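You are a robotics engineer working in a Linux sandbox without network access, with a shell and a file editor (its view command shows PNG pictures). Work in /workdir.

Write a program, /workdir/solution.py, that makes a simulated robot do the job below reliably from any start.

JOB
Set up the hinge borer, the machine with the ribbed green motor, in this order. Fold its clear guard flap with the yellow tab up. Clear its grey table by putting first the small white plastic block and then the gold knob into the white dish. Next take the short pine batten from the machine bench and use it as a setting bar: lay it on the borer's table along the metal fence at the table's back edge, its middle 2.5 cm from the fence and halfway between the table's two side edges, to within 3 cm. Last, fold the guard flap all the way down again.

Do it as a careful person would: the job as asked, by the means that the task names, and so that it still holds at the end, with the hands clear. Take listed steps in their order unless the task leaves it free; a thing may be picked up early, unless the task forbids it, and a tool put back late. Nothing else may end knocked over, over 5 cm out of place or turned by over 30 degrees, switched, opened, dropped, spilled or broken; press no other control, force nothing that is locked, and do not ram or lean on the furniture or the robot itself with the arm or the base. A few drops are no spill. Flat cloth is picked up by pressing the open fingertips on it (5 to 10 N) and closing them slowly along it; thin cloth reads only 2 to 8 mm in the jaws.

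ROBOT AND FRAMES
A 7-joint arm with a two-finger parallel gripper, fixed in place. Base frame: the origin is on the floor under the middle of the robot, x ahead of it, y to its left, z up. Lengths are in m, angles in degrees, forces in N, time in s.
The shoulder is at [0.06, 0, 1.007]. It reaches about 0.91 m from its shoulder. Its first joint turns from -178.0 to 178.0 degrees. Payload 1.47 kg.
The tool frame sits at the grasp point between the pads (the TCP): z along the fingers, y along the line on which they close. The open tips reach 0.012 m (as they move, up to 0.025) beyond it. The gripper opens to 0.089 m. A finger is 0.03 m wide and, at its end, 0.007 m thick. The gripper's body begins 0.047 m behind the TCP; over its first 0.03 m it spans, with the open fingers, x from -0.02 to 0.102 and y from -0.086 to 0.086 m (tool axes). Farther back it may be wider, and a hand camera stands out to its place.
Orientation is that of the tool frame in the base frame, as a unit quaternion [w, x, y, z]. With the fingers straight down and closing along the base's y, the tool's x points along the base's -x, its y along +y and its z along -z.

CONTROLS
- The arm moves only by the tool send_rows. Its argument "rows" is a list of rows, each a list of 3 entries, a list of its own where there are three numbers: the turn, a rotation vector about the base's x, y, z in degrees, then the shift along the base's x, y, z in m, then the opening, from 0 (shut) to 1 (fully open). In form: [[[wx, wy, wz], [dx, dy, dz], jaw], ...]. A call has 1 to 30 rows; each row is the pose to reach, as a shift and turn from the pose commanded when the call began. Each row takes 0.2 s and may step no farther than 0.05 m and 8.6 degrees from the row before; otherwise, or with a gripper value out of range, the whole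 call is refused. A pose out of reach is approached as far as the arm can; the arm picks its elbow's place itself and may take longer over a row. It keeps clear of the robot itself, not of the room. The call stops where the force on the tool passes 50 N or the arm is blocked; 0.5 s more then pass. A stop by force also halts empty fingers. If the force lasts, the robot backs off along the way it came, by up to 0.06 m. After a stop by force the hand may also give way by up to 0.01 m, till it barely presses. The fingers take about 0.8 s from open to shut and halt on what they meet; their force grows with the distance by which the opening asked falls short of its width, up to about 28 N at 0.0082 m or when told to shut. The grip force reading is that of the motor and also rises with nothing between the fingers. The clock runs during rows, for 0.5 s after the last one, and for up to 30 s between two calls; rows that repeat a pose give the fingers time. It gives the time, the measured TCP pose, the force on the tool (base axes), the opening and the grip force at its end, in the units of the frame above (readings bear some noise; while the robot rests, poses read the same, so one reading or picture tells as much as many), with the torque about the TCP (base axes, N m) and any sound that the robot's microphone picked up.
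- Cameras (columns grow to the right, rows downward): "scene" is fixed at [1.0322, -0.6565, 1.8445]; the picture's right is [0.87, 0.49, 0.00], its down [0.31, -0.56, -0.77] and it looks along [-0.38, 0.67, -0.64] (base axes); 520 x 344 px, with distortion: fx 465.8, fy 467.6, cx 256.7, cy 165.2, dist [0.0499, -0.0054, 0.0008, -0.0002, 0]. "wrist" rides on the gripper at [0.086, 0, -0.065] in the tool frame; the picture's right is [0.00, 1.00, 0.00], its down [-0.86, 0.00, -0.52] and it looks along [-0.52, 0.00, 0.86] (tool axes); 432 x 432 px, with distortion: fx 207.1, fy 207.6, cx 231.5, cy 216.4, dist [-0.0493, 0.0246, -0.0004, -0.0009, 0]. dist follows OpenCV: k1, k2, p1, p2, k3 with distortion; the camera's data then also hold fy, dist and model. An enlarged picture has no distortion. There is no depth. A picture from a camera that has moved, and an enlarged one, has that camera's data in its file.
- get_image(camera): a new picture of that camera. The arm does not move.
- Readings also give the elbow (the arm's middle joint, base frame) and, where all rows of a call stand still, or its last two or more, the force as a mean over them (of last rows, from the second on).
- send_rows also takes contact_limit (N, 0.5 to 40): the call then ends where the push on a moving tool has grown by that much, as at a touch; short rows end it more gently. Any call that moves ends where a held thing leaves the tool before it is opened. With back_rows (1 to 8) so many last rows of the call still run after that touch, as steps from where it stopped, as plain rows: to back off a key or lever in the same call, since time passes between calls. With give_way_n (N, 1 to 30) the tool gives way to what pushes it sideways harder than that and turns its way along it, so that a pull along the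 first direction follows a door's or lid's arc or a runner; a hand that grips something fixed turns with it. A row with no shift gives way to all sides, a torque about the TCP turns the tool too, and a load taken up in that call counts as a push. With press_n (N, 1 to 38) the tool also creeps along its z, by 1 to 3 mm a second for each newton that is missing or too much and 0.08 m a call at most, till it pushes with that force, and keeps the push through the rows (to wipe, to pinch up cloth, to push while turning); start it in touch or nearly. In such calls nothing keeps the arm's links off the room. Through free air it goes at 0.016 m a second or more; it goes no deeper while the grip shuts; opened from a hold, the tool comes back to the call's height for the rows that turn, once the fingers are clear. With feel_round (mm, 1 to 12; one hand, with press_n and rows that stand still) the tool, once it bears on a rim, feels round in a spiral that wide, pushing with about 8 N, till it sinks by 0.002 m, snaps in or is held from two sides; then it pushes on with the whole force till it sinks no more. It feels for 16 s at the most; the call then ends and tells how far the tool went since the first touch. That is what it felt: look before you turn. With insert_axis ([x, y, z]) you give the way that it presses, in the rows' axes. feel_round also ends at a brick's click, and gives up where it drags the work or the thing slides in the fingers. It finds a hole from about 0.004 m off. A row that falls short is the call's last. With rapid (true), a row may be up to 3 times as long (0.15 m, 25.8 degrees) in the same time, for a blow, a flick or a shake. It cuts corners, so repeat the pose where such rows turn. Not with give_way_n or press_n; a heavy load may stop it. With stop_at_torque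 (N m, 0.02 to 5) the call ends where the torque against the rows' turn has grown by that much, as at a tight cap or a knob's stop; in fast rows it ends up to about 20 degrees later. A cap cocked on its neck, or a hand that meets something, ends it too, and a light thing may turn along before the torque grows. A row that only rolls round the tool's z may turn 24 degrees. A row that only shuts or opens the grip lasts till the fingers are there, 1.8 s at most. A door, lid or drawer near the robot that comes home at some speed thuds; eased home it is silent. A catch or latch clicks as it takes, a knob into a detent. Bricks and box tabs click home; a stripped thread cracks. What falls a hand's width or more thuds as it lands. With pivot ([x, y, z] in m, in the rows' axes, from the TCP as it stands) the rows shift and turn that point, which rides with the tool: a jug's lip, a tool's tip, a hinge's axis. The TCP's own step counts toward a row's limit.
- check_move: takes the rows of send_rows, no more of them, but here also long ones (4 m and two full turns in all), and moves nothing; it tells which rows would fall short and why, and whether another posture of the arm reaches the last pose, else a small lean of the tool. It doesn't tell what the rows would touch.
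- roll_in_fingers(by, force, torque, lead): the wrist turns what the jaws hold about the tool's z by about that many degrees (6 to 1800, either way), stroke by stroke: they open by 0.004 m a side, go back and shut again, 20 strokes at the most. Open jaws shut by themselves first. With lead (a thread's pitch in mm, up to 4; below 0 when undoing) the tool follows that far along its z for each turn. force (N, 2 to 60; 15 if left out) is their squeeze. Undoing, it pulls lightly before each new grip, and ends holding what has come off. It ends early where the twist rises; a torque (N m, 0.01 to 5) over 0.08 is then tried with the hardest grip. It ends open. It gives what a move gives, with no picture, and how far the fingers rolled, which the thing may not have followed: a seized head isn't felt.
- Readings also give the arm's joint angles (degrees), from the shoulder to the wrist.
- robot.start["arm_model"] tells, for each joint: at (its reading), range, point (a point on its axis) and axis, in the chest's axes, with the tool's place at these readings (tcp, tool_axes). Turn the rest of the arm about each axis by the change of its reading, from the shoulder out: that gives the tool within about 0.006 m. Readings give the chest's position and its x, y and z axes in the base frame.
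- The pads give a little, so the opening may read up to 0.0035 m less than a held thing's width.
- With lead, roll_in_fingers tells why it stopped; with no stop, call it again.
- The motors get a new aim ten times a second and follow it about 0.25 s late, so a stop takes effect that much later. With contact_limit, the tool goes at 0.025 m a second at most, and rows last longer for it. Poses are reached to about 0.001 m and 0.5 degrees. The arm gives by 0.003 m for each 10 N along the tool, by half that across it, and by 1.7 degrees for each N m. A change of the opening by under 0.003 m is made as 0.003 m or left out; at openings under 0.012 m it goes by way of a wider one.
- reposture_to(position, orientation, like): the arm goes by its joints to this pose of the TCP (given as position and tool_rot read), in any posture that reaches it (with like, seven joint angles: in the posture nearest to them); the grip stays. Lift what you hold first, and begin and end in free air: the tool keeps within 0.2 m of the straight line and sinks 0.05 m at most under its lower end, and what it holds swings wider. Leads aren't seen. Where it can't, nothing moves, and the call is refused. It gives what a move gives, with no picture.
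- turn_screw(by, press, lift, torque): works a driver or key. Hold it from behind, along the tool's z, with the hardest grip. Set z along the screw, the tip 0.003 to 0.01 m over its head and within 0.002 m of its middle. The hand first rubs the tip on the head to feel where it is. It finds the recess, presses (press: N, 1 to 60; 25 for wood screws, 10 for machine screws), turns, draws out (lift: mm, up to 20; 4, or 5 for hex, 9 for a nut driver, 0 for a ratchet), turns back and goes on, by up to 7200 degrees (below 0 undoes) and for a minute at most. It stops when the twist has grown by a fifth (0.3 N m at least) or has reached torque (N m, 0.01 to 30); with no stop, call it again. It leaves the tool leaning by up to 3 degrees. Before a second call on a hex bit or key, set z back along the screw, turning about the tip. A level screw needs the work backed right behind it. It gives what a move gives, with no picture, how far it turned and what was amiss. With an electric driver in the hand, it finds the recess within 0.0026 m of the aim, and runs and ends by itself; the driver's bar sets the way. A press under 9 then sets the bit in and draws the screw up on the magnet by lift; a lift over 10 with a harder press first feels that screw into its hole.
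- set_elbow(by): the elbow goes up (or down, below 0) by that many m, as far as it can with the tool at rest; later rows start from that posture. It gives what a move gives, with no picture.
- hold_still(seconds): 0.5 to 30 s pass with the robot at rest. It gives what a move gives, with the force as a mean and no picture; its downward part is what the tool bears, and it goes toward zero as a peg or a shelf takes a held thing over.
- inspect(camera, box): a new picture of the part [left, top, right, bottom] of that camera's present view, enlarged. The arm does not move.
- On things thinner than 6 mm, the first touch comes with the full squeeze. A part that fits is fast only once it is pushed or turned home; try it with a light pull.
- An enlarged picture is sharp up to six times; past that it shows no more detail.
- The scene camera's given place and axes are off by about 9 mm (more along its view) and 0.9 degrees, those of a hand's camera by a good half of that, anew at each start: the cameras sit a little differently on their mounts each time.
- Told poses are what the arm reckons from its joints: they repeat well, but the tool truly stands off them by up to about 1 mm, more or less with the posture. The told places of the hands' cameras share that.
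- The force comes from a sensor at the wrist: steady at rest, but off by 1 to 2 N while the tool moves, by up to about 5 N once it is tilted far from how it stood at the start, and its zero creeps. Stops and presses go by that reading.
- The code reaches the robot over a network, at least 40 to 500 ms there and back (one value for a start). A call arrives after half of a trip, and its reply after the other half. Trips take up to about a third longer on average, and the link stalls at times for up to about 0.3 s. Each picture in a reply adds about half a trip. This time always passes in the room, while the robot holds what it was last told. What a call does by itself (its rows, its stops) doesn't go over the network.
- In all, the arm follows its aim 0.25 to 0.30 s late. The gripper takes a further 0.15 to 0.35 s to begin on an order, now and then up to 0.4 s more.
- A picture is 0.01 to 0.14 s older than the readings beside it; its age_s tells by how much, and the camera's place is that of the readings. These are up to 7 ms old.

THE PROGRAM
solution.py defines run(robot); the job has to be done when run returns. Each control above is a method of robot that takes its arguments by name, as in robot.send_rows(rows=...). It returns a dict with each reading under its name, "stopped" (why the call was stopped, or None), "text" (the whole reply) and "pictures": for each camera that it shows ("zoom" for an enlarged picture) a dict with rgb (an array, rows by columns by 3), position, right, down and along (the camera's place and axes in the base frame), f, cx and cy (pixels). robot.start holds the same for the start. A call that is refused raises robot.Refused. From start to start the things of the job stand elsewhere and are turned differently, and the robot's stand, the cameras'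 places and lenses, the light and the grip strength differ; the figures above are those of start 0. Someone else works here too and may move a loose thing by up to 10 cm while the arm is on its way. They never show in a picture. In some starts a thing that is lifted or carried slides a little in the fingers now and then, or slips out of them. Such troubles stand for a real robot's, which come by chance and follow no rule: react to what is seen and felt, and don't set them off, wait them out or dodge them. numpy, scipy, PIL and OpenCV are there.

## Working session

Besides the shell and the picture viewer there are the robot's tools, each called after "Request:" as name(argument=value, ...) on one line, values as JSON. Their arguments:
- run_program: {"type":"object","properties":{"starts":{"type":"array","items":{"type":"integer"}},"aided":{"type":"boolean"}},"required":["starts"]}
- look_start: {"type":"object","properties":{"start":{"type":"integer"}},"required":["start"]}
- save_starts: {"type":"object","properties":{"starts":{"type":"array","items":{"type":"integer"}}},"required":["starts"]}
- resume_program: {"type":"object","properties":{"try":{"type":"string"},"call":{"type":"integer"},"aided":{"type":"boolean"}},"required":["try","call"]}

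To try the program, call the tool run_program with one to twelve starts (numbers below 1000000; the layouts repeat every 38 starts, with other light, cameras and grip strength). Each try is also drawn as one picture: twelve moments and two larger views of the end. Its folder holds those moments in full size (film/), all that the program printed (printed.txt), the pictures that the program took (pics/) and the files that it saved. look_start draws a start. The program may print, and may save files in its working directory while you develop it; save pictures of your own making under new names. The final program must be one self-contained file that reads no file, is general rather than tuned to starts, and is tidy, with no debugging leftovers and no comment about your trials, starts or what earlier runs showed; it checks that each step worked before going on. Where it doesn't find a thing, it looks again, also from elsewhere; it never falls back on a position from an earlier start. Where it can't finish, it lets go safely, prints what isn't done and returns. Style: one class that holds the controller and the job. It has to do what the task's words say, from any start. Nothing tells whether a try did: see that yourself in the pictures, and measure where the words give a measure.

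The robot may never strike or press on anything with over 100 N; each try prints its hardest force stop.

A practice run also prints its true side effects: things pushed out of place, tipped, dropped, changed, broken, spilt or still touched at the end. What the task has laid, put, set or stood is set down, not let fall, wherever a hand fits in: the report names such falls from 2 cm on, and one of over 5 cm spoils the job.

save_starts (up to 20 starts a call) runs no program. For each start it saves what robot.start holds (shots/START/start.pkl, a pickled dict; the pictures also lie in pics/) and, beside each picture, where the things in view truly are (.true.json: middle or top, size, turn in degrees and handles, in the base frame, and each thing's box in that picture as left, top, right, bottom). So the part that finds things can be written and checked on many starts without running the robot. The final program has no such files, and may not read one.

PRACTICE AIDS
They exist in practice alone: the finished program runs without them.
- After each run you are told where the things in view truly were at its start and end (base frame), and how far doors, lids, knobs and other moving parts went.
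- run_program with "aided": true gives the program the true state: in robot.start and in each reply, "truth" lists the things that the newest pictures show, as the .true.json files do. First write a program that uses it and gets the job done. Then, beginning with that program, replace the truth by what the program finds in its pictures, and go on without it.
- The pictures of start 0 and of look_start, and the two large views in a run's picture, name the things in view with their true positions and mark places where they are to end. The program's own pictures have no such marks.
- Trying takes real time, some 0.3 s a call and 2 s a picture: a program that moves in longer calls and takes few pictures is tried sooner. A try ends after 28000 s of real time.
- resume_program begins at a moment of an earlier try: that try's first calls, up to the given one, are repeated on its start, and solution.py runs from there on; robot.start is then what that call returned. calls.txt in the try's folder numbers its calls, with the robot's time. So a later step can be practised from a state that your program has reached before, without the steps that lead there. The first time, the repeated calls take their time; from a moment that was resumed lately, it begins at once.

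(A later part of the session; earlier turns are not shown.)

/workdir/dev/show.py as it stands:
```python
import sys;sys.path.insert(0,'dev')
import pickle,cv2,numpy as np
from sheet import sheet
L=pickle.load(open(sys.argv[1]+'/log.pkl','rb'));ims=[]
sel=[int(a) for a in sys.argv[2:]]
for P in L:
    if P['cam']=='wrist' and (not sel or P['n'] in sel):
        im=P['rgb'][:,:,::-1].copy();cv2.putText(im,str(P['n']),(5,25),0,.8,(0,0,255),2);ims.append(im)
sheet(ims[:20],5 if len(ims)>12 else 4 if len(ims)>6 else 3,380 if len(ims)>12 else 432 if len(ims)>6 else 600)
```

```bash
cd /workdir; grep -v '^ *$' runs/011_start22/printed.txt | cut -c1-200 | sed -n 1,140p
```

```text
1 send t3 [-0.1418 -0.3606  1.1367] z [ 0.34 -0.11 -0.93] F [-0.3  0.1  0.7] op 0.0889 0.1 q [-39, 0, -6, 96, 10, 66, 151]    
VIEW True h-18/p21/r-180
3 repo t5 [-0.186  -0.2712  1.3633] z [ 0.79 -0.22 -0.57] F [-0.1  0.   0.6] op 0.0889 0.1 q [-78, -29, 18, 101, 48, 66, 152] 2.8   
4 repo t7 [-0.1475 -0.0436  1.1859] z [ 0.36 -0.02 -0.93] F [0.  0.1 0.5] op 0.0889 0.1 q [-87, -49, 42, 110, 46, 92, 140] 2.8   
VIEW True h-3/p21/r179
6 repo t9 [-0.2767 -0.1109  0.9863] z [-0.21  0.12 -0.97] F [ 0.3 -0.2  0.2] op 0.0889 0.1 q [-54, -25, 27, 133, 11, 83, 93] 1.8   
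7 repo t10 [-0.1509 -0.0769  1.0879] z [ 0.27 -0.22 -0.94] F [0.  0.7 0.3] op 0.0889 0.1 q [-26, -28, 17, 128, -3, 60, 76] 0.4   
8 repo t12 [-0.1623  0.1428  1.1594] z [ 0.67 -0.18 -0.72] F [-0.3 -0.2  1.2] op 0.0889 0.1 q [0, -39, 24, 133, -15, 49, 46] 0.6   
VIEW True h-15/p44/r0
10 send t16 [-0.166  -0.1851  1.1604] z [ 0.68  0.15 -0.72] F [-0.2  0.3  1.1] op 0.0889 0.1 q [23, -49, -43, 131, -12, 48, -28]    
VIEW True h13/p44/r0
12 send t18 [-0.166  -0.185   1.1603] z [ 0.68  0.15 -0.72] F [0.  0.3 1.3] op 0.072 0.1 q [23, -49, -43, 131, -12, 48, -28]    
13 repo t21 [-0.0648 -0.0864  1.1527] z [ 0.87 -0.04 -0.5 ] F [0.1 0.1 1.4] op 0.072 0.2 q [10, -30, -20, 144, -6, 5, -14] 0.7   
14 repo t23 [-0.0506 -0.0002  1.0704] z [ 0.96 -0.   -0.28] F [-0.4 -0.2  1.6] op 0.072 0.0 q [-2, -12, 1, 157, 0, -39, 0] 0.5   
15 send t26 [-0.0169  0.      1.0597] z [ 0.96 -0.   -0.27] F [-0.5 -0.2  2. ] op 0.072 0.0 q [-2, -3, 2, 151, 0, -42, 0]  {'contact_limit': 6}  
16 send t27 [-0.0172 -0.0006  1.0599] z [ 0.96 -0.   -0.27] F [-1.5 -3.1  2.3] op 0.05 27.7 q [-2, -3, 2, 151, 0, -42, 0]    
17 send t32 [-0.0513 -0.0003  1.141 ] z [ 0.69  0.   -0.73] F [-13.9  -2.8  -2.2] op 0.05 27.8 q [2, -23, -2, 131, -2, 29, 1]    
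18 send t34 [-0.0513 -0.0003  1.1411] z [ 0.69  0.   -0.73] F [0.1 0.  1.2] op 0.0716 0.1 q [2, -23, -2, 131, -2, 29, 1]    
19 send t36 [-0.0707  0.0002  1.1695] z [ 0.71  0.   -0.71] F [-0.4  0.1  0.8] op 0.0716 0.0 q [3, -28, -2, 131, -2, 32, 1]    
GUARD 99.7
22 send t38 [-0.0707  0.0003  1.1696] z [ 0.71  0.01 -0.71] F [ 0.  -0.2  0.9] op 0.0886 0.1 q [3, -28, -2, 131, -2, 32, 1]    
23 send t40 [-0.1741 -0.0404  1.1156] z [ 0.7  -0.04 -0.72] F [0.1 0.3 1.4] op 0.0886 0.0 q [-1, -50, -5, 152, -3, 34, -1]    
FIND block [-0.031 -0.047  0.95 ] -118 tilt 0
TAKE block h62/p35/r180 (0.042, 0.066)
26 send t42 [-0.174  -0.0401  1.1154] z [ 0.69 -0.04 -0.72] F [0.3 0.4 1.1] op 0.0655 0.0 q [-1, -50, -5, 152, -3, 34, -1]    
27 repo t44 [-0.148  -0.0906  1.0502] z [ 0.36  0.25 -0.9 ] F [-0.1 -0.4  0.9] op 0.0655 0.0 q [-10, -24, -11, 132, 20, 57, 29] 0.3   
28 repo t45 [-0.0558 -0.0933  1.0402] z [ 0.27  0.51 -0.82] F [0.2 0.  1.1] op 0.0655 0.1 q [-13, 2, -12, 108, 38, 72, 80] 9.9   
29 repo t46 [-0.0557 -0.0934  1.0402] z [ 0.27  0.51 -0.82] F [ 0.1 -0.3  0.8] op 0.0655 0.1 q [-13, 2, -12, 108, 38, 72, 80] 9.9   
30 repo t48 [-0.0557 -0.0934  1.0402] z [ 0.27  0.51 -0.82] F [ 0.3 -0.3  1. ] op 0.0655 0.1 q [-13, 2, -12, 108, 38, 72, 80] 9.9   
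TOOK False
31 send t49 [-0.0557 -0.0934  1.0402] z [ 0.27  0.51 -0.82] F [ 0.3 -0.4  0.8] op 0.0886 0.0 q [-13, 2, -12, 108, 38, 72, 80]    
32 repo t51 [-0.1119 -0.2179  1.0803] z [ 0.27  0.03 -0.96] F [0.3 0.2 0.4] op 0.0886 0.1 q [-16, -7, -13, 110, 8, 64, 96] 4.3   
33 repo t52 [-0.1337 -0.1201  1.1099] z [ 0.5   0.01 -0.87] F [ 0.2 -0.1  0.2] op 0.0886 0.1 q [-10, -29, -8, 131, 7, 49, 44] 0.3   
34 repo t54 [-0.1743 -0.0402  1.1152] z [ 0.69 -0.03 -0.72] F [-0.1  0.2  0.9] op 0.0886 0.1 q [-7, -50, 0, 152, 5, 34, -8] 0.4   
FIND block [-0.031 -0.047  0.95 ] -118 tilt 0
TAKE block h62/p35/r180 (0.042, 0.066)
37 send t57 [-0.1746 -0.041   1.1158] z [ 0.69 -0.03 -0.72] F [-0.2 -0.3  1.1] op 0.0655 0.0 q [-7, -50, 0, 152, 5, 34, -8]    
38 repo t59 [-0.1498 -0.1432  1.011 ] z [ 0.41 -0.05 -0.91] F [-0.1  0.1  0.7] op 0.0655 0.0 q [-18, -25, -3, 143, 7, 39, -20] 1.0   
39 repo t61 [-0.1065 -0.1251  1.0195] z [ 0.32  0.21 -0.92] F [-0.2 -0.5  0.6] op 0.0655 0.1 q [-22, -11, 0, 125, 23, 55, 30] 1.5   
40 repo t63 [-0.0554 -0.0931  1.0405] z [ 0.27  0.51 -0.82] F [ 0.2 -0.2  0.9] op 0.0655 0.1 q [-24, 2, -1, 108, 37, 71, 80] 0.7   
42 send t65 [-0.0419 -0.0684  0.9997] z [ 0.27  0.51 -0.82] F [-0.1 -0.5  0.9] op 0.0655 0.1 q [-22, 4, 1, 112, 39, 64, 79]    
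44 send t68 [-0.0329 -0.0495  0.9701] z [ 0.27  0.51 -0.82] F [ 0.4 -0.3  1.2] op 0.0655 0.1 q [-20, 7, 2, 115, 41, 59, 78]  {'contact_limit': 5}  
45 send t70 [-0.0329 -0.0496  0.9704] z [ 0.27  0.51 -0.82] F [ 0.4 -0.3  1.1] op 0.0421 27.9 q [-20, 7, 2, 115, 41, 59, 78]    
TOOK True
46 send t73 [-0.0553 -0.0937  1.0408] z [ 0.27  0.51 -0.82] F [ 0.2 -0.2  0.7] op 0.0421 27.7 q [-23, 3, -2, 108, 37, 72, 80]    
47 send t79 [-0.194  -0.4936  0.9693] z [ 0.54  0.2  -0.82] F [ 0.1 -0.2  0.9] op 0.0421 27.4 q [-49, 27, -22, 88, 47, 73, 74]    
49 send t81 [-0.1926 -0.4939  0.9278] z [ 0.54  0.19 -0.82] F [-0.3  0.   1.2] op 0.0421 27.6 q [-48, 29, -21, 91, 50, 68, 71]    
50 send t83 [-0.1927 -0.4944  0.9184] z [ 0.54  0.19 -0.82] F [-0.2 -0.1  1.5] op 0.0421 28.6 q [-48, 30, -21, 92, 50, 68, 70]  {'contact_limit': 3} stopped in row 7: the force on the tool changed by 
51 send t85 [-0.1926 -0.4944  0.9184] z [ 0.54  0.19 -0.82] F [ 0.  -0.1  1.1] op 0.054 0.1 q [-48, 30, -21, 92, 50, 68, 70]    
52 send t87 [-0.1926 -0.4941  0.9886] z [ 0.54  0.19 -0.82] F [-0.2 -0.1  0.8] op 0.054 0.1 q [-48, 26, -22, 86, 47, 74, 76]    
FIND block [-0.19  -0.493  0.898] -159 tilt 0
55 send t89 [-0.1928 -0.4942  0.9883] z [ 0.54  0.19 -0.82] F [-0.4 -0.2  0.7] op 0.0889 0.0 q [-48, 26, -22, 86, 47, 74, 76]    
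56 send t95 [-0.1119  0.0283  1.186 ] z [ 0.7   0.02 -0.72] F [0.1 0.4 1.1] op 0.0889 0.1 q [-8, -36, 9, 133, 8, 39, -4]    
FIND knob [0.063 0.033 0.952] 32 tilt 0
TAKE knob h-75/p66/r-0 (0.026, 0.04)
59 send t98 [-0.1118  0.0283  1.1855] z [ 0.7   0.02 -0.72] F [0.2 0.3 0.9] op 0.0396 0.0 q [-8, -36, 10, 133, 8, 39, -4]    
60 repo t100 [-0.1223  0.2335  1.2137] z [ 0.66 -0.2  -0.72] F [-0.2 -0.1  0.9] op 0.0396 0.1 q [8, -17, 28, 107, -30, 64, 56] 0.5   
61 repo t102 [-0.0129  0.1483  1.1145] z [ 0.43 -0.54 -0.73] F [-0.2  0.5  0.4] op 0.0396 0.1 q [17, 9, 16, 93, -47, 78, 86] 1.2   
62 repo t103 [0.0512 0.0745 1.0202] z [ 0.24 -0.88 -0.41] F [0.2 0.  0.7] op 0.0396 0.0 q [27, 35, 1, 79, -63, 92, 117] 0.3   
64 send t105 [0.052  0.0761 0.9807] z [ 0.24 -0.88 -0.4 ] F [0.  0.3 1.4] op 0.0396 0.1 q [28, 37, 1, 81, -63, 90, 121]    
66 send t106 [0.0517 0.076  1.0198] z [ 0.24 -0.88 -0.41] F [0.2 0.1 0.5] op 0.0396 0.1 q [28, 35, 0, 79, -63, 92, 117]    
TOOK False
67 send t108 [0.0517 0.0759 1.0196] z [ 0.24 -0.88 -0.4 ] F [0.3 0.1 0.8] op 0.0889 0.1 q [28, 35, 0, 79, -63, 92, 117]    
68 repo t110 [-0.0203  0.171   1.0122] z [ 0.43 -0.69 -0.58] F [ 0.2 -0.2  0.5] op 0.0889 0.1 q [43, 18, -7, 99, -54, 77, 87] 0.4   
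69 repo t111 [0.019  0.2018 1.1658] z [ 0.74 -0.64 -0.18] F [-0.5  0.3  1.2] op 0.0889 0.0 q [42, 12, -1, 98, -83, 78, 79] 0.5   
70 repo t114 [-0.0038  0.2619  1.3385] z [ 0.84 -0.44  0.31] F [-0.1 -0.3  2.8] op 0.0889 0.1 q [46, 6, 0, 97, -112, 79, 72] 6.5   
71 repo t115 [-0.0493  0.1015  1.3008] z [ 0.86 -0.5  -0.1 ] F [0.1 0.1 1.8] op 0.0889 0.1 q [30, -19, 1, 117, -88, 61, 57] 1.7   
72 repo t117 [-0.1315  0.0204  1.2566] z [ 0.87 -0.32 -0.38] F [-0.5  0.   1.2] op 0.0889 0.0 q [22, -44, -5, 135, -62, 43, 43] 2.1   
73 repo t119 [-0.1015 -0.0398  1.1175] z [ 0.69 -0.03 -0.72] F [-0.3  0.7  1.1] op 0.0889 0.0 q [26, -38, -28, 141, -31, 31, 20] 1.8   
FIND knob [ 0.041 -0.046  0.952] 33 tilt 0
TAKE knob h75/p44/r180 (0.026, 0.05)
76 send t122 [-0.1015 -0.0397  1.1178] z [ 0.69 -0.03 -0.72] F [-0.2  0.4  0.6] op 0.05 0.0 q [26, -38, -28, 141, -31, 31, 20]    
77 repo t123 [-0.135  -0.2638  1.1356] z [ 0.73 -0.05 -0.68] F [-0.1  0.3  1.4] op 0.05 0.1 q [15, -34, -45, 131, -3, 32, 47] 3.3   
78 repo t125 [-0.0607 -0.2092  1.1058] z [ 0.45  0.13 -0.88] F [0.1 0.  1. ] op 0.05 0.0 q [1, -4, -30, 107, 21, 59, 59] 0.6   
79 repo t127 [ 0.0288 -0.0909  1.0134] z [ 0.18  0.67 -0.72] F [ 0.1 -0.5  1.1] op 0.05 0.1 q [-16, 27, -12, 82, 48, 86, 68] 0.4   
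81 send t128 [ 0.0287 -0.0917  0.9737] z [ 0.18  0.68 -0.71] F [ 0.  -0.4  0.9] op 0.05 0.1 q [-16, 28, -11, 86, 49, 82, 64]    
83 send t131 [ 0.039  -0.0525  0.9703] z [ 0.18  0.67 -0.72] F [ 0.1 -0.3  1.4] op 0.05 0.1 q [-12, 27, -10, 88, 50, 78, 66]  {'contact_limit': 5}  
84 send t133 [ 0.039  -0.0528  0.9705] z [ 0.18  0.67 -0.72] F [ 0.4 -0.3  1.5] op 0.0367 27.5 q [-12, 27, -10, 88, 50, 78, 66]    
85 send t135 [ 0.039  -0.0528  0.9704] z [ 0.18  0.67 -0.72] F [ 0.1 -0.7  1.2] op 0.0504 0.1 q [-12, 27, -10, 88, 50, 78, 66]    
86 send t137 [ 0.0288 -0.0915  0.9734] z [ 0.18  0.67 -0.72] F [0.4 0.  1.3] op 0.0504 0.0 q [-16, 28, -11, 86, 49, 82, 64]    
87 send t138 [ 0.0287 -0.0918  1.0142] z [ 0.17  0.67 -0.72] F [ 0.3 -0.1  0.5] op 0.0504 0.1 q [-16, 27, -11, 82, 48, 86, 68]    
TOOK False
88 send t140 [ 0.0288 -0.0918  1.0142] z [ 0.17  0.67 -0.72] F [ 0.6 -0.1  1.1] op 0.0889 0.0 q [-17, 27, -11, 81, 48, 86, 68]    
89 repo t142 [-0.0738 -0.2466  1.1517] z [ 0.38 -0.08 -0.92] F [-0.2 -0.1  0.5] op 0.0889 0.0 q [-33, -4, 3, 99, 8, 64, 52] 9.5   
90 repo t144 [-0.1043  0.1009  1.2711] z [ 0.73  0.1  -0.67] F [-0.3  0.2  0.9] op 0.0889 0.1 q [-15, -34, 20, 118, 17, 47, 26] 0.8   
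91 repo t146 [-0.1025 -0.0409  1.1169] z [ 0.69 -0.02 -0.72] F [0.2 0.6 1.2] op 0.0889 0.1 q [-8, -33, 2, 142, 8, 28, -9] 0.4   
FIND knob [ 0.04  -0.046  0.952] 33 tilt 0
TAKE knob h75/p44/r180 (0.026, 0.05)
94 send t148 [-0.1024 -0.0408  1.1172] z [ 0.69 -0.02 -0.72] F [0.  0.4 1.1] op 0.05 0.0 q [-8, -33, 2, 142, 8, 28, -9]    
95 repo t150 [-0.1369 -0.2004  1.3908] z [ 0.87 -0.29 -0.4 ] F [ 0.  -0.1  1.6] op 0.05 0.1 q [-25, -32, -2, 112, 12, 35, 15] 0.7   
96 repo t151 [-0.0139 -0.1725  1.1884] z [ 0.59  0.16 -0.79] F [-0.1 -0.2  1.2] op 0.05 0.0 q [-23, -3, -2, 98, 28, 59, 42] 2.6   
97 repo t153 [ 0.0281 -0.0915  1.0128] z [ 0.18  0.67 -0.72] F [ 0.2 -0.8  0.6] op 0.05 0.1 q [-24, 26, -1, 83, 44, 83, 70] 2.8   
99 send t154 [ 0.0277 -0.0914  0.9741] z [ 0.18  0.67 -0.72] F [ 0.2 -0.5  1.5] op 0.05 0.0 q [-24, 28, -1, 87, 45, 79, 66]    
101 send t157 [ 0.0378 -0.0525  0.971 ] z [ 0.18  0.67 -0.72] F [ 0.2 -0.8  1.4] op 0.05 0.1 q [-21, 27, 0, 89, 45, 76, 69]  {'contact_limit': 5}  
102 send t159 [ 0.0377 -0.0527  0.9714] z [ 0.17  0.67 -0.72] F [ 0.3 -0.1  3.5] op 0.0364 27.4 q [-21, 27, 0, 88, 45, 76, 69]    
103 send t161 [ 0.0377 -0.0526  0.9703] z [ 0.17  0.67 -0.72] F [ 0.2 -0.5  1.7] op 0.05 0.0 q [-21, 27, 0, 88, 45, 76, 69]    
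104 send t163 [ 0.0276 -0.0915  0.9737] z [ 0.17  0.67 -0.72] F [ 0.5 -0.4  1. ] op 0.05 0.2 q [-24, 28, -1, 86, 44, 79, 66]    
105 send t164 [ 0.028  -0.0916  1.0137] z [ 0.18  0.67 -0.72] F [ 0.6 -0.4  1.5] op 0.05 0.1 q [-24, 26, -1, 82, 44, 83, 70]    
TOOK False
106 send t166 [ 0.0281 -0.0916  1.0137] z [ 0.18  0.67 -0.72] F [ 0.5 -0.6  1.3] op 0.0889 0.0 q [-24, 26, -1, 82, 44, 83, 70]    
107 repo t168 [-0.0512 -0.3384  1.1781] z [ 0.7   0.02 -0.71] F [ 0.2 -0.4  1. ] op 0.0889 0.1 q [-35, 2, -8, 96, 38, 53, 41] 3.3   
108 repo t170 [-0.1411  0.0993  1.2635] z [ 0.79 -0.06 -0.6 ] F [0.2 0.  1.5] op 0.0889 0.0 q [-4, -42, 16, 127, -5, 42, 23] 0.5   
109 repo t173 [-0.1029 -0.0401  1.1181] z [ 0.69 -0.03 -0.72] F [0.1 0.2 0.7] op 0.0889 0.1 q [-6, -34, 0, 142, 5, 27, -6] 0.7   
FIND knob [ 0.039 -0.046  0.952] 34 tilt 0
TAKE knob h75/p44/r180 (0.026, 0.05)
112 send t175 [-0.1031 -0.0396  1.1178] z [ 0.69 -0.03 -0.72] F [ 0.  -0.1  0.9] op 0.05 0.2 q [-6, -34, 0, 142, 5, 27, -6]    
113 repo t177 [-0.229  -0.296   1.4128] z [ 0.85 -0.48 -0.23] F [-0.4  0.2  2.2] op 0.05 0.0 q [-23, -40, -14, 119, 5, 24, 15] 0.4   
114 repo t179 [-0.0512 -0.2457  1.2108] z [ 0.64  0.01 -0.77] F [0.  0.  0.8] op 0.05 0.0 q [-23, -7, -9, 99, 24, 55, 43] 1.3   
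115 repo t181 [ 0.022  -0.1101  1.032 ] z [ 0.18  0.67 -0.72] F [ 0.4 -0.3  1.2] op 0.05 0.0 q [-26, 27, -1, 79, 43, 87, 70] 0.4   
117 send t183 [ 0.0304 -0.0763  0.9957] z [ 0.18  0.67 -0.72] F [ 0.3 -0.5  1.2] op 0.05 0.0 q [-23, 26, 0, 86, 44, 80, 69]    
119 send t185 [ 0.0371 -0.0524  0.9704] z [ 0.18  0.66 -0.72] F [ 0.3 -0.4  1.3] op 0.05 0.0 q [-21, 26, 1, 90, 45, 74, 68]  {'contact_limit': 5}  
120 send t187 [ 0.037  -0.0528  0.9706] z [ 0.19  0.67 -0.72] F [ 0.1 -0.6  1.7] op 0.0364 28.4 q [-21, 26, 0, 90, 45, 74, 68]    
121 send t189 [ 0.037  -0.0528  0.9706] z [ 0.19  0.67 -0.72] F [ 0.4 -0.3  1.3] op 0.05 0.1 q [-21, 26, 0, 90, 45, 74, 68]    
122 send t190 [ 0.0308 -0.0758  0.9958] z [ 0.18  0.67 -0.72] F [ 0.3 -0.4  1.8] op 0.05 0.1 q [-23, 26, 0, 86, 44, 80, 69]    
123 send t192 [ 0.0223 -0.1105  1.0316] z [ 0.18  0.67 -0.72] F [ 0.  -0.2  1.2] op 0.05 0.1 q [-26, 27, -2, 79, 43, 87, 70]    
TOOK False
124 send t194 [ 0.0221 -0.1107  1.0318] z [ 0.17  0.67 -0.72] F [ 0.  -0.4  1.2] op 0.0889 0.1 q [-26, 27, -1, 79, 43, 88, 70]    
125 repo t196 [-0.0329 -0.164   1.1062] z [ 0.4   0.35 -0.85] F [0.5 0.1 0.8] op 0.0889 0.0 q [-25, 3, -4, 98, 32, 70, 46] 3.7   
126 repo t198 [-0.114  -0.2087  1.1762] z [ 0.62  0.07 -0.78] F [0.2 0.  1.1] op 0.0889 0.1 q [-17, -20, -14, 116, 22, 54, 22] 0.2   
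127 repo t199 [-0.1041 -0.0404  1.1172] z [ 0.7  -0.03 -0.72] F [0.2 0.5 1.4] op 0.0889 0.0 q [-6, -34, 1, 143, 6, 27, -8] 0.5   
FIND knob [ 0.039 -0.046  0.952] 34 tilt 0
TAKE knob h75/p44/r180 (0.026, 0.05)
130 send t202 [-0.1039 -0.0407  1.117 ] z [ 0.7  -0.03 -0.72] F [-0.1  0.3  1. ] op 0.05 0.1 q [-6, -34, 0, 143, 6, 27, -8]    
131 repo t204 [-0.1158 -0.1142  1.0326] z [ 0.25  0.21 -0.94] F [ 0.6 -0.4  0.2] op 0.05 0.0 q [-20, -12, -2, 122, 19, 62, 17] 1.4   
132 repo t206 [-0.1464 -0.152   1.01  ] z [ 0.01  0.67 -0.74] F [ 0.5 -0.6  1.2] op 0.05 0.1 q [-36, 11, -3, 102, 33, 96, 40] 1.8   
133 repo t208 [ 0.0215 -0.11    1.0309] z [ 0.18  0.67 -0.72] F [ 0.3 -0.4  1.1] op 0.05 0.0 q [-27, 26, 0, 80, 43, 86, 71] 0.9   
135 send t211 [ 0.0315 -0.0761  0.9964] z [ 0.18  0.67 -0.72] F [ 0.  -0.5  1.7] op 0.05 0.2 q [-24, 26, 2, 86, 44, 80, 70]    
137 send t213 [ 0.0367 -0.0523  0.9711] z [ 0.18  0.67 -0.72] F [ 0.2 -0.1  1.4] op 0.05 0.0 q [-22, 26, 2, 89, 45, 75, 69]  {'contact_limit': 5}  
138 send t215 [ 0.037  -0.0524  0.9716] z [ 0.18  0.67 -0.72] F [ 0.8 -0.7  2.1] op 0.0364 28.8 q [-22, 27, 2, 89, 45, 75, 69]    
139 send t216 [ 0.0368 -0.0525  0.9713] z [ 0.18  0.67 -0.72] F [ 0.4 -0.7  1.1] op 0.05 0.1 q [-22, 27, 2, 89, 45, 75, 69]    
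140 send t218 [ 0.0309 -0.0769  0.9954] z [ 0.18  0.67 -0.72] F [ 0.6 -0.2  1.4] op 0.05 0.0 q [-24, 26, 2, 86, 44, 80, 70]    
141 send t220 [ 0.0223 -0.1098  1.0314] z [ 0.18  0.67 -0.72] F [ 0.3 -0.3  1. ] op 0.05 0.1 q [-27, 27, 0, 79, 43, 87, 71]    
TOOK False
142 send t222 [ 0.0224 -0.1097  1.0314] z [ 0.18  0.67 -0.72] F [ 0.4 -0.1  1. ] op 0.0889 0.0 q [-27, 27, 0, 79, 43, 87, 71]    
143 repo t224 [-0.0737 -0.2563  1.0011] z [ 0.24  0.19 -0.95] F [ 0.2 -0.3  0.5] op 0.0889 0.0 q [-27, 10, -8, 102, 21, 65, 56] 0.2   
144 repo t226 [-0.19   -0.3517  1.0041] z [ 0.25 -0.21 -0.94] F [-0.1 -0.3  0.1] op 0.0889 0.1 q [-30, -7, -14, 125, -1, 43, 40] 3.5   
145 repo t228 [-0.1045 -0.0415  1.1173] z [ 0.69 -0.03 -0.72] F [0.1 0.2 0.9] op 0.0889 0.0 q [-6, -34, 0, 143, 5, 28, -7] 0.3   
FIND knob [ 0.039 -0.045  0.952] 35 tilt 0
TAKE knob h75/p44/r180 (0.026, 0.05)
148 send t232 [-0.1047 -0.0405  1.1173] z [ 0.69 -0.03 -0.72] F [0.  0.1 0.8] op 0.05 0.0 q [-6, -34, 0, 143, 5, 28, -7]    
```

```bash
cd /workdir; for s in 4 8 5 13 29 10 22 9; do echo "== $s"; grep -E '^(FIND|TAKE|TOOK|GUARD|DONE|FAILED)' runs/011_start$s/printed.txt | cut -c1-80 | tr '\n' ';' | cut -c1-900; echo; grep -B1 '^TOOK True' runs/011_start$s/printed.txt | grep -o 'op [0-9.]* [0-9.]*' | tr '\n' ' '; echo; done; cat shots/22/pics/000_scene.true.json | python3 -c "
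import json,sys
for t in json.load(sys.stdin)['things']: print(t)"
```

```text
== 4
GUARD 99.8;FIND block [ 0.0488 -0.0714  0.95  ] -55 tilt 0;TAKE block h35/p44/r180 (0.02, 0.044);TOOK True;FIND block [-0.1032 -0.4511  0.898 ] -92 tilt 0;FIND knob [0.0728 0.1011 0.952 ] -178 tilt 0;TAKE knob h0/p66/r0 (0.026, 0.05);TOOK True;FIND knob [-0.0764  0.0962  0.952 ] 169 tilt 0;TAKE knob h-90/p12/r0 (0.026, 0.05);TOOK True;FIND knob [-0.1004 -0.4214  0.9   ] 1 tilt 0;FIND batten [ 0.1464 -0.425   0.894 ] 180 tilt 0;TAKE batten h-33/p18/r-34 (0.034, 0.062);TOOK True;FIND batten [-0.1131 -0.      0.954 ] -90 tilt 0;FIND batten [0.0742 0.0007 0.954 ] -90 tilt 0;GUARD 0.0;DONE;

op 0.02 21.2 op 0.026 20.5 op 0.026 20.5 op 0.034 20.6 
== 8
GUARD 100.0;FIND block [ 0.0799 -0.1973  0.95  ] -5 tilt 0;TAKE block h-5/p12/r180 (0.042, 0.066);TOOK True;FIND block [-0.1146 -0.4525  0.898 ] -32 tilt 0;FIND knob [0.0863 0.1372 0.952 ] -89 tilt 0;TAKE knob h0/p12/r0 (0.026, 0.05);TOOK True;FIND knob [-0.1428 -0.4271  0.9   ] -136 tilt 0;FIND batten [-0.0601 -0.3231  0.894 ] 180 tilt 0;TAKE batten h52/p25/r55 (0.034, 0.048);TOOK True;FIND batten [-0.116 -0.     0.954] 90 tilt 0;FIND batten [0.0735 0.     0.954 ] 90 tilt 0;GUARD 0.1;DONE;

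op 0.042 27.8 op 0.026 28.1 op 0.0368 27.6 
== 5
GUARD 99.6;FIND block [-0.039 -0.05   0.95 ] 77 tilt 0;TAKE block h77/p35/r180 (0.042, 0.066);TOOK True;FIND block [-0.162 -0.421  0.898] 44 tilt 0;FIND knob [-0.013  0.132  0.952] 86 tilt 0;TAKE knob h15/p0/r0 (0.026, 0.05);TOOK True;FIND knob [-0.187 -0.439  0.9  ] 126 tilt 0;FIND batten [ 0.073 -0.448  0.894] 180 tilt 0;TAKE batten h-12/p41/r-15 (0.034, 0.062);TOOK True;FIND batten [-0.115  0.     0.954] 89 tilt 0;FIND batten [ 0.073 -0.001  0.954] 90 tilt 0;GUARD 3.8;GUARD 0.0;DONE;

op 0.0421 26.6 op 0.0329 27.1 op 0.0352 24.7 
== 13
GUARD 100.0;FIND block [-0.017  -0.1414  0.95  ] -12 tilt 0;TAKE block h-12/p0/r0 (0.042, 0.066);TOOK True;FIND block [-0.1492 -0.4292  0.898 ] -64 tilt 0;FIND knob [-0.0431  0.2114  0.952 ] -107 tilt 0;TAKE knob h30/p12/r0 (0.026, 0.05);TOOK False;FIND knob [-0.0714  0.1577  0.952 ] -111 tilt 0;TAKE knob h-45/p0/r-0 (0.026, 0.05);TOOK False;FIND knob [-0.0714  0.1577  0.952 ] -112 tilt 0;TAKE knob h-45/p0/r-0 (0.026, 0.05);TOOK True;FIND knob [-0.1648 -0.4009  0.9   ] -150 tilt 0;FIND batten [-0.0884 -0.3019  0.894 ] 180 tilt 0;FIND batten [-0.21   -0.3033  0.894 ] 179 tilt 0;FIND batten [-0.2093 -0.321   0.894 ] 179 tilt 0;TAKE batten h-1/p0/r-0 (0.034, 0.062);TOOK True;FIND batten [-0.1146 -0.      0.954 ] 90 tilt 0;FIND batten [0.0728 0.0007 0.954 ] 90 tilt 0;GUARD 0.0;DONE;

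op 0.042 22.0 op 0.0336 22.6 op 0.034 21.7 
== 29
GUARD 99.5;FIND block [ 0.014 -0.156  0.95 ] -130 tilt 0;TAKE block h-130/p0/r-0 (0.042, 0.066);TOOK True;FIND block [-0.15  -0.586  0.898] -170 tilt 0;FIND knob [0.058 0.155 0.952] -10 tilt 0;TAKE knob h45/p0/r0 (0.026, 0.05);TOOK False;FIND knob [0.059 0.154 0.952] -10 tilt 0;TAKE knob h-165/p0/r-0 (0.026, 0.04);TOOK False;FIND knob [0.059 0.153 0.952] -9 tilt 0;TAKE knob h-165/p0/r-0 (0.026, 0.04);TOOK True;FIND knob [-0.177 -0.581  0.9  ] -50 tilt 0;FIND batten [ 0.098 -0.43   0.894] 180 tilt 0;TAKE batten h-0/p52/r0 (0.034, 0.062);TOOK True;FIND batten [-0.114 -0.001  0.954] 90 tilt 0;FIND batten [ 0.073 -0.003  0.954] 90 tilt 0;GUARD -0.0;DONE;

op 0.042 27.2 op 0.026 27.7 op 0.0341 27.6 
== 10
GUARD 99.9;FIND block [-0.104 -0.082  0.95 ] -31 tilt 0;TAKE block h-31/p12/r0 (0.042, 0.066);TOOK True;FIND block [-0.172 -0.532  0.898] -75 tilt 0;FIND knob [0.082 0.014 0.952] -45 tilt 0;FIND knob [0.083 0.12  0.952] -26 tilt 0;TAKE knob h0/p66/r0 (0.026, 0.05);TOOK True;FIND knob [-0.179 -0.506  0.9  ] -69 tilt 0;FIND batten [ 0.035 -0.324  0.894] -180 tilt 0;TAKE batten h33/p34/r38 (0.034, 0.048);TOOK True;FIND batten [-0.114  0.     0.954] 89 tilt 0;FIND batten [0.074 0.    0.954] 90 tilt 0;GUARD 0.2;DONE;

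op 0.042 27.9 op 0.0269 27.7 op 0.0367 28.2 
== 22
GUARD 99.7;FIND block [-0.031 -0.047  0.95 ] -118 tilt 0;TAKE block h62/p35/r180 (0.042, 0.066);TOOK False;FIND block [-0.031 -0.047  0.95 ] -118 tilt 0;TAKE block h62/p35/r180 (0.042, 0.066);TOOK True;FIND block [-0.19  -0.493  0.898] -159 tilt 0;FIND knob [0.063 0.033 0.952] 32 tilt 0;TAKE knob h-75/p66/r-0 (0.026, 0.04);TOOK False;FIND knob [ 0.041 -0.046  0.952] 33 tilt 0;TAKE knob h75/p44/r180 (0.026, 0.05);TOOK False;FIND knob [ 0.04  -0.046  0.952] 33 tilt 0;TAKE knob h75/p44/r180 (0.026, 0.05);TOOK False;FIND knob [ 0.039 -0.046  0.952] 34 tilt 0;TAKE knob h75/p44/r180 (0.026, 0.05);TOOK False;FIND knob [ 0.039 -0.046  0.952] 34 tilt 0;TAKE knob h75/p44/r180 (0.026, 0.05);TOOK False;FIND knob [ 0.039 -0.045  0.952] 35 tilt 0;TAKE knob h75/p44/r180 (0.026, 0.05);TOOK False;FIND knob [ 0.04  -0.045  0.952] 35 tilt 0;TAKE knob h75/p44/r180 (0.026, 0.05);TOOK False;FIND knob [ 0.04  

op 0.0421 27.9 op 0.0274 27.8 
== 9
GUARD 99.5;FIND block [ 0.0587 -0.145   0.95  ] 9 tilt 0;TAKE block h9/p0/r0 (0.042, 0.066);TOOK True;FIND block [-0.1676 -0.5494  0.898 ] -140 tilt 0;FIND knob [0.0799 0.1775 0.952 ] -126 tilt 0;FIND knob [0.0799 0.1775 0.952 ] -126 tilt 0;FIND knob [0.0799 0.1775 0.952 ] -126 tilt 0;FIND knob [0.0799 0.1775 0.952 ] -126 tilt 0;FIND knob [0.0799 0.1775 0.952 ] -126 tilt 0;FIND knob [0.0799 0.1775 0.952 ] -126 tilt 0;FIND knob [0.0799 0.1775 0.952 ] -126 tilt 0;FIND knob [0.0799 0.1775 0.952 ] -126 tilt 0;FIND knob [0.0799 0.1775 0.952 ] -126 tilt 0;FIND knob [0.0799 0.1775 0.952 ] -126 tilt 0;FIND knob [0.0799 0.1775 0.952 ] -126 tilt 0;FAILED the knob is not in the dish;

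op 0.042 27.3 
{'name': 'hinge borer guard', 'centre': [0.627, 0.0, 1.071], 'handles': [[0.615, 0.0, 1.051]], 'moves': 'turns', 'axis': [0.0, 1.0, 0.0], 'pivot': [0.629, 0.0, 1.105], 'now': -0.0, 'shut_open': [0.0, 100.0], 'box': [175, 102, 209, 178]}
{'name': 'corner block', 'centre': [0.587, -0.047, 0.95], 'size': [0.02, 0.042, 0.02], 'yaw': -118.0, 'tilt': 0, 'foot_top_z': [0.94, 0.96], 'box': [216, 153, 238, 176]}
{'name': 'trinket dish', 'centre': [0.439, -0.489, 0.892], 'size': [0.11, 0.11, 0.024], 'yaw': 108.0, 'tilt': 0, 'foot_top_z': [0.88, 0.904], 'box': [316, 28, 361, 59]}
{'name': 'door knob', 'centre': [0.681, 0.033, 0.952], 'size': [0.026, 0.026, 0.025], 'yaw': 32.0, 'tilt': 0, 'foot_top_z': [0.94, 0.965], 'box': [158, 179, 175, 197]}
{'name': 'pine batten', 'centre': [0.724, -0.365, 0.894], 'size': [0.29, 0.034, 0.028], 'yaw': 180.0, 'tilt': 0, 'foot_top_z': [0.88, 0.908], 'box': [177, 42, 272, 79]}
{'name': 'hinge borer table', 'top': [0.618, 0.0, 0.94], 'size': [0.41, 0.208], 'yaw': -90.0}
```

```bash
cd /workdir; python3 dev/show.py runs/011_start22; cat dev/sheet.py dev/base.py
```

```text
import sys,cv2,numpy as np
def sheet(ims,cols,h=500,out='dev/t.png'):
    ims=[cv2.resize(i,(int(i.shape[1]*h/i.shape[0]),h),interpolation=cv2.INTER_CUBIC if i.shape[0]<h else cv2.INTER_AREA) for i in ims]
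    rows=[np.hstack(ims[k:k+cols]) for k in range(0,len(ims),cols)]
    W=max(r.shape[1] for r in rows)
    cv2.imwrite(out,np.vstack([np.pad(r,((0,0),(0,W-r.shape[1]),(0,0))) for r in rows]))
if __name__=='__main__':
    sheet([cv2.imread(f) for f in sys.argv[3:]],int(sys.argv[1]),int(sys.argv[2]))
import numpy as np, pickle, cv2
from scipy.spatial.transform import Rotation as Rot
np.set_printoptions(precision=4,suppress=True,linewidth=200)
def Rz(a): return Rot.from_euler('z',a,degrees=True).as_matrix()
def Ry(a): return Rot.from_euler('y',a,degrees=True).as_matrix()
def Rx(a): return Rot.from_euler('x',a,degrees=True).as_matrix()
def quat2R(q): return Rot.from_quat([q[1],q[2],q[3],q[0]]).as_matrix()
def R2quat(R):
    q=Rot.from_matrix(R).as_quat(); return [float(q[3]),float(q[0]),float(q[1]),float(q[2])]
def tool(yaw=0,pitch=0,roll=0):
    "camera on far side; pitch>0 points fingers forward"
    return Rz(yaw)@Ry(-pitch)@np.diag([1.,-1,-1])@Rz(roll)
class X:
    def __init__(s,robot):
        s.r=robot; s.last=robot.start; s.jaw=1.; s.log=[]
        tr=robot.start.get('truth')
        tr=tr['things'] if isinstance(tr,dict) else tr
        tb=[t for t in tr if t['name']=='hinge borer table'][0]
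        s.Rm=Rz(tb['yaw']+90); s.o=np.array([tb['top'][0],tb['top'][1],0.])
    def pose(s): return (np.array(s.last['position'])-s.o)@s.Rm, s.Rm.T@quat2R(s.last['tool_rot'])
    def rows(s,way,jaw):
        p0=np.array(s.last['position']);R0=quat2R(s.last['tool_rot']);rows=[];pa,Ra=p0,R0
        for p,R in way:
            p=s.o+s.Rm@np.array(p,float);R=s.Rm@R
            w=Rot.from_matrix(R@Ra.T).as_rotvec()
            n=max(1,int(np.ceil(max(np.linalg.norm(p-pa)/s.step,np.degrees(np.linalg.norm(w))/7))))
            for k in range(1,n+1):
                Rk=Rot.from_rotvec(w*k/n).as_matrix()@Ra
                rows.append([Rot.from_matrix(Rk@R0.T).as_rotvec(degrees=True).tolist(),(pa+(p-pa)*k/n-p0).tolist(),jaw])
            pa,Ra=p,R
        return rows
    step=0.04
    def go(s,p,R=None,jaw=None,step=0.04,**kw):
        if R is None: R=s.pose()[1]
        return s.path([(p,R)],jaw,step,**kw)
    def path(s,way,jaw=None,step=0.04,**kw):
        if jaw is not None: s.jaw=jaw
        s.step=step
        rows=s.rows(way,s.jaw)
        s.last=s.r.send_rows(rows=rows[:30],**kw)
        if len(rows)>30 and not s.last['stopped']: return s.path(way[-1:],jaw,step,**kw)
        s.say('go'); return s.last
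    def say(s,tag):
        p,R=s.pose();L=s.last
        print(tag,'t',L['time'],p,'z',R[:,2].round(2),'F',np.array(L['contact_force'])@s.Rm,'op',L['opening'],L['grasp_force'],'q',L['joint angles'],L['stopped'],list(L.get('pictures',{})))
    def rep(s,p,R,like=None):
        kw={} if like is None else dict(like=list(like))
        s.last=s.r.reposture_to(position=(s.o+s.Rm@np.array(p,float)).tolist(),orientation=R2quat(s.Rm@R),**kw); s.say('rep')
    def pic(s,cam,box=None,tag=''):
        r=s.r.get_image(camera=cam) if box is None else s.r.inspect(camera=cam,box=[int(b) for b in box])
        P=r['pictures']['zoom' if box is not None else cam]
        P=dict(P,tag=tag,tcp=s.pose(),q=s.last['joint angles'],opening=s.last['opening'],o=s.o,Rm=s.Rm,cam=cam,truth=r.get('truth'))
        s.log.append(P); return P
    def box(s,p,half):
        c=s.r.start['pictures']['scene'];d=s.o+s.Rm@np.array(p)-c['position'];z=d@c['along']
        u=c['cx']+c['f']*(d@c['right'])/z;v=c['cy']+c['f']*(d@c['down'])/z;h=half*c['f']/z
        return [max(0,u-h),max(0,v-h),min(520,u+h),min(344,v+h)]
    def save(s): pickle.dump(s.log,open('log.pkl','wb'))
```

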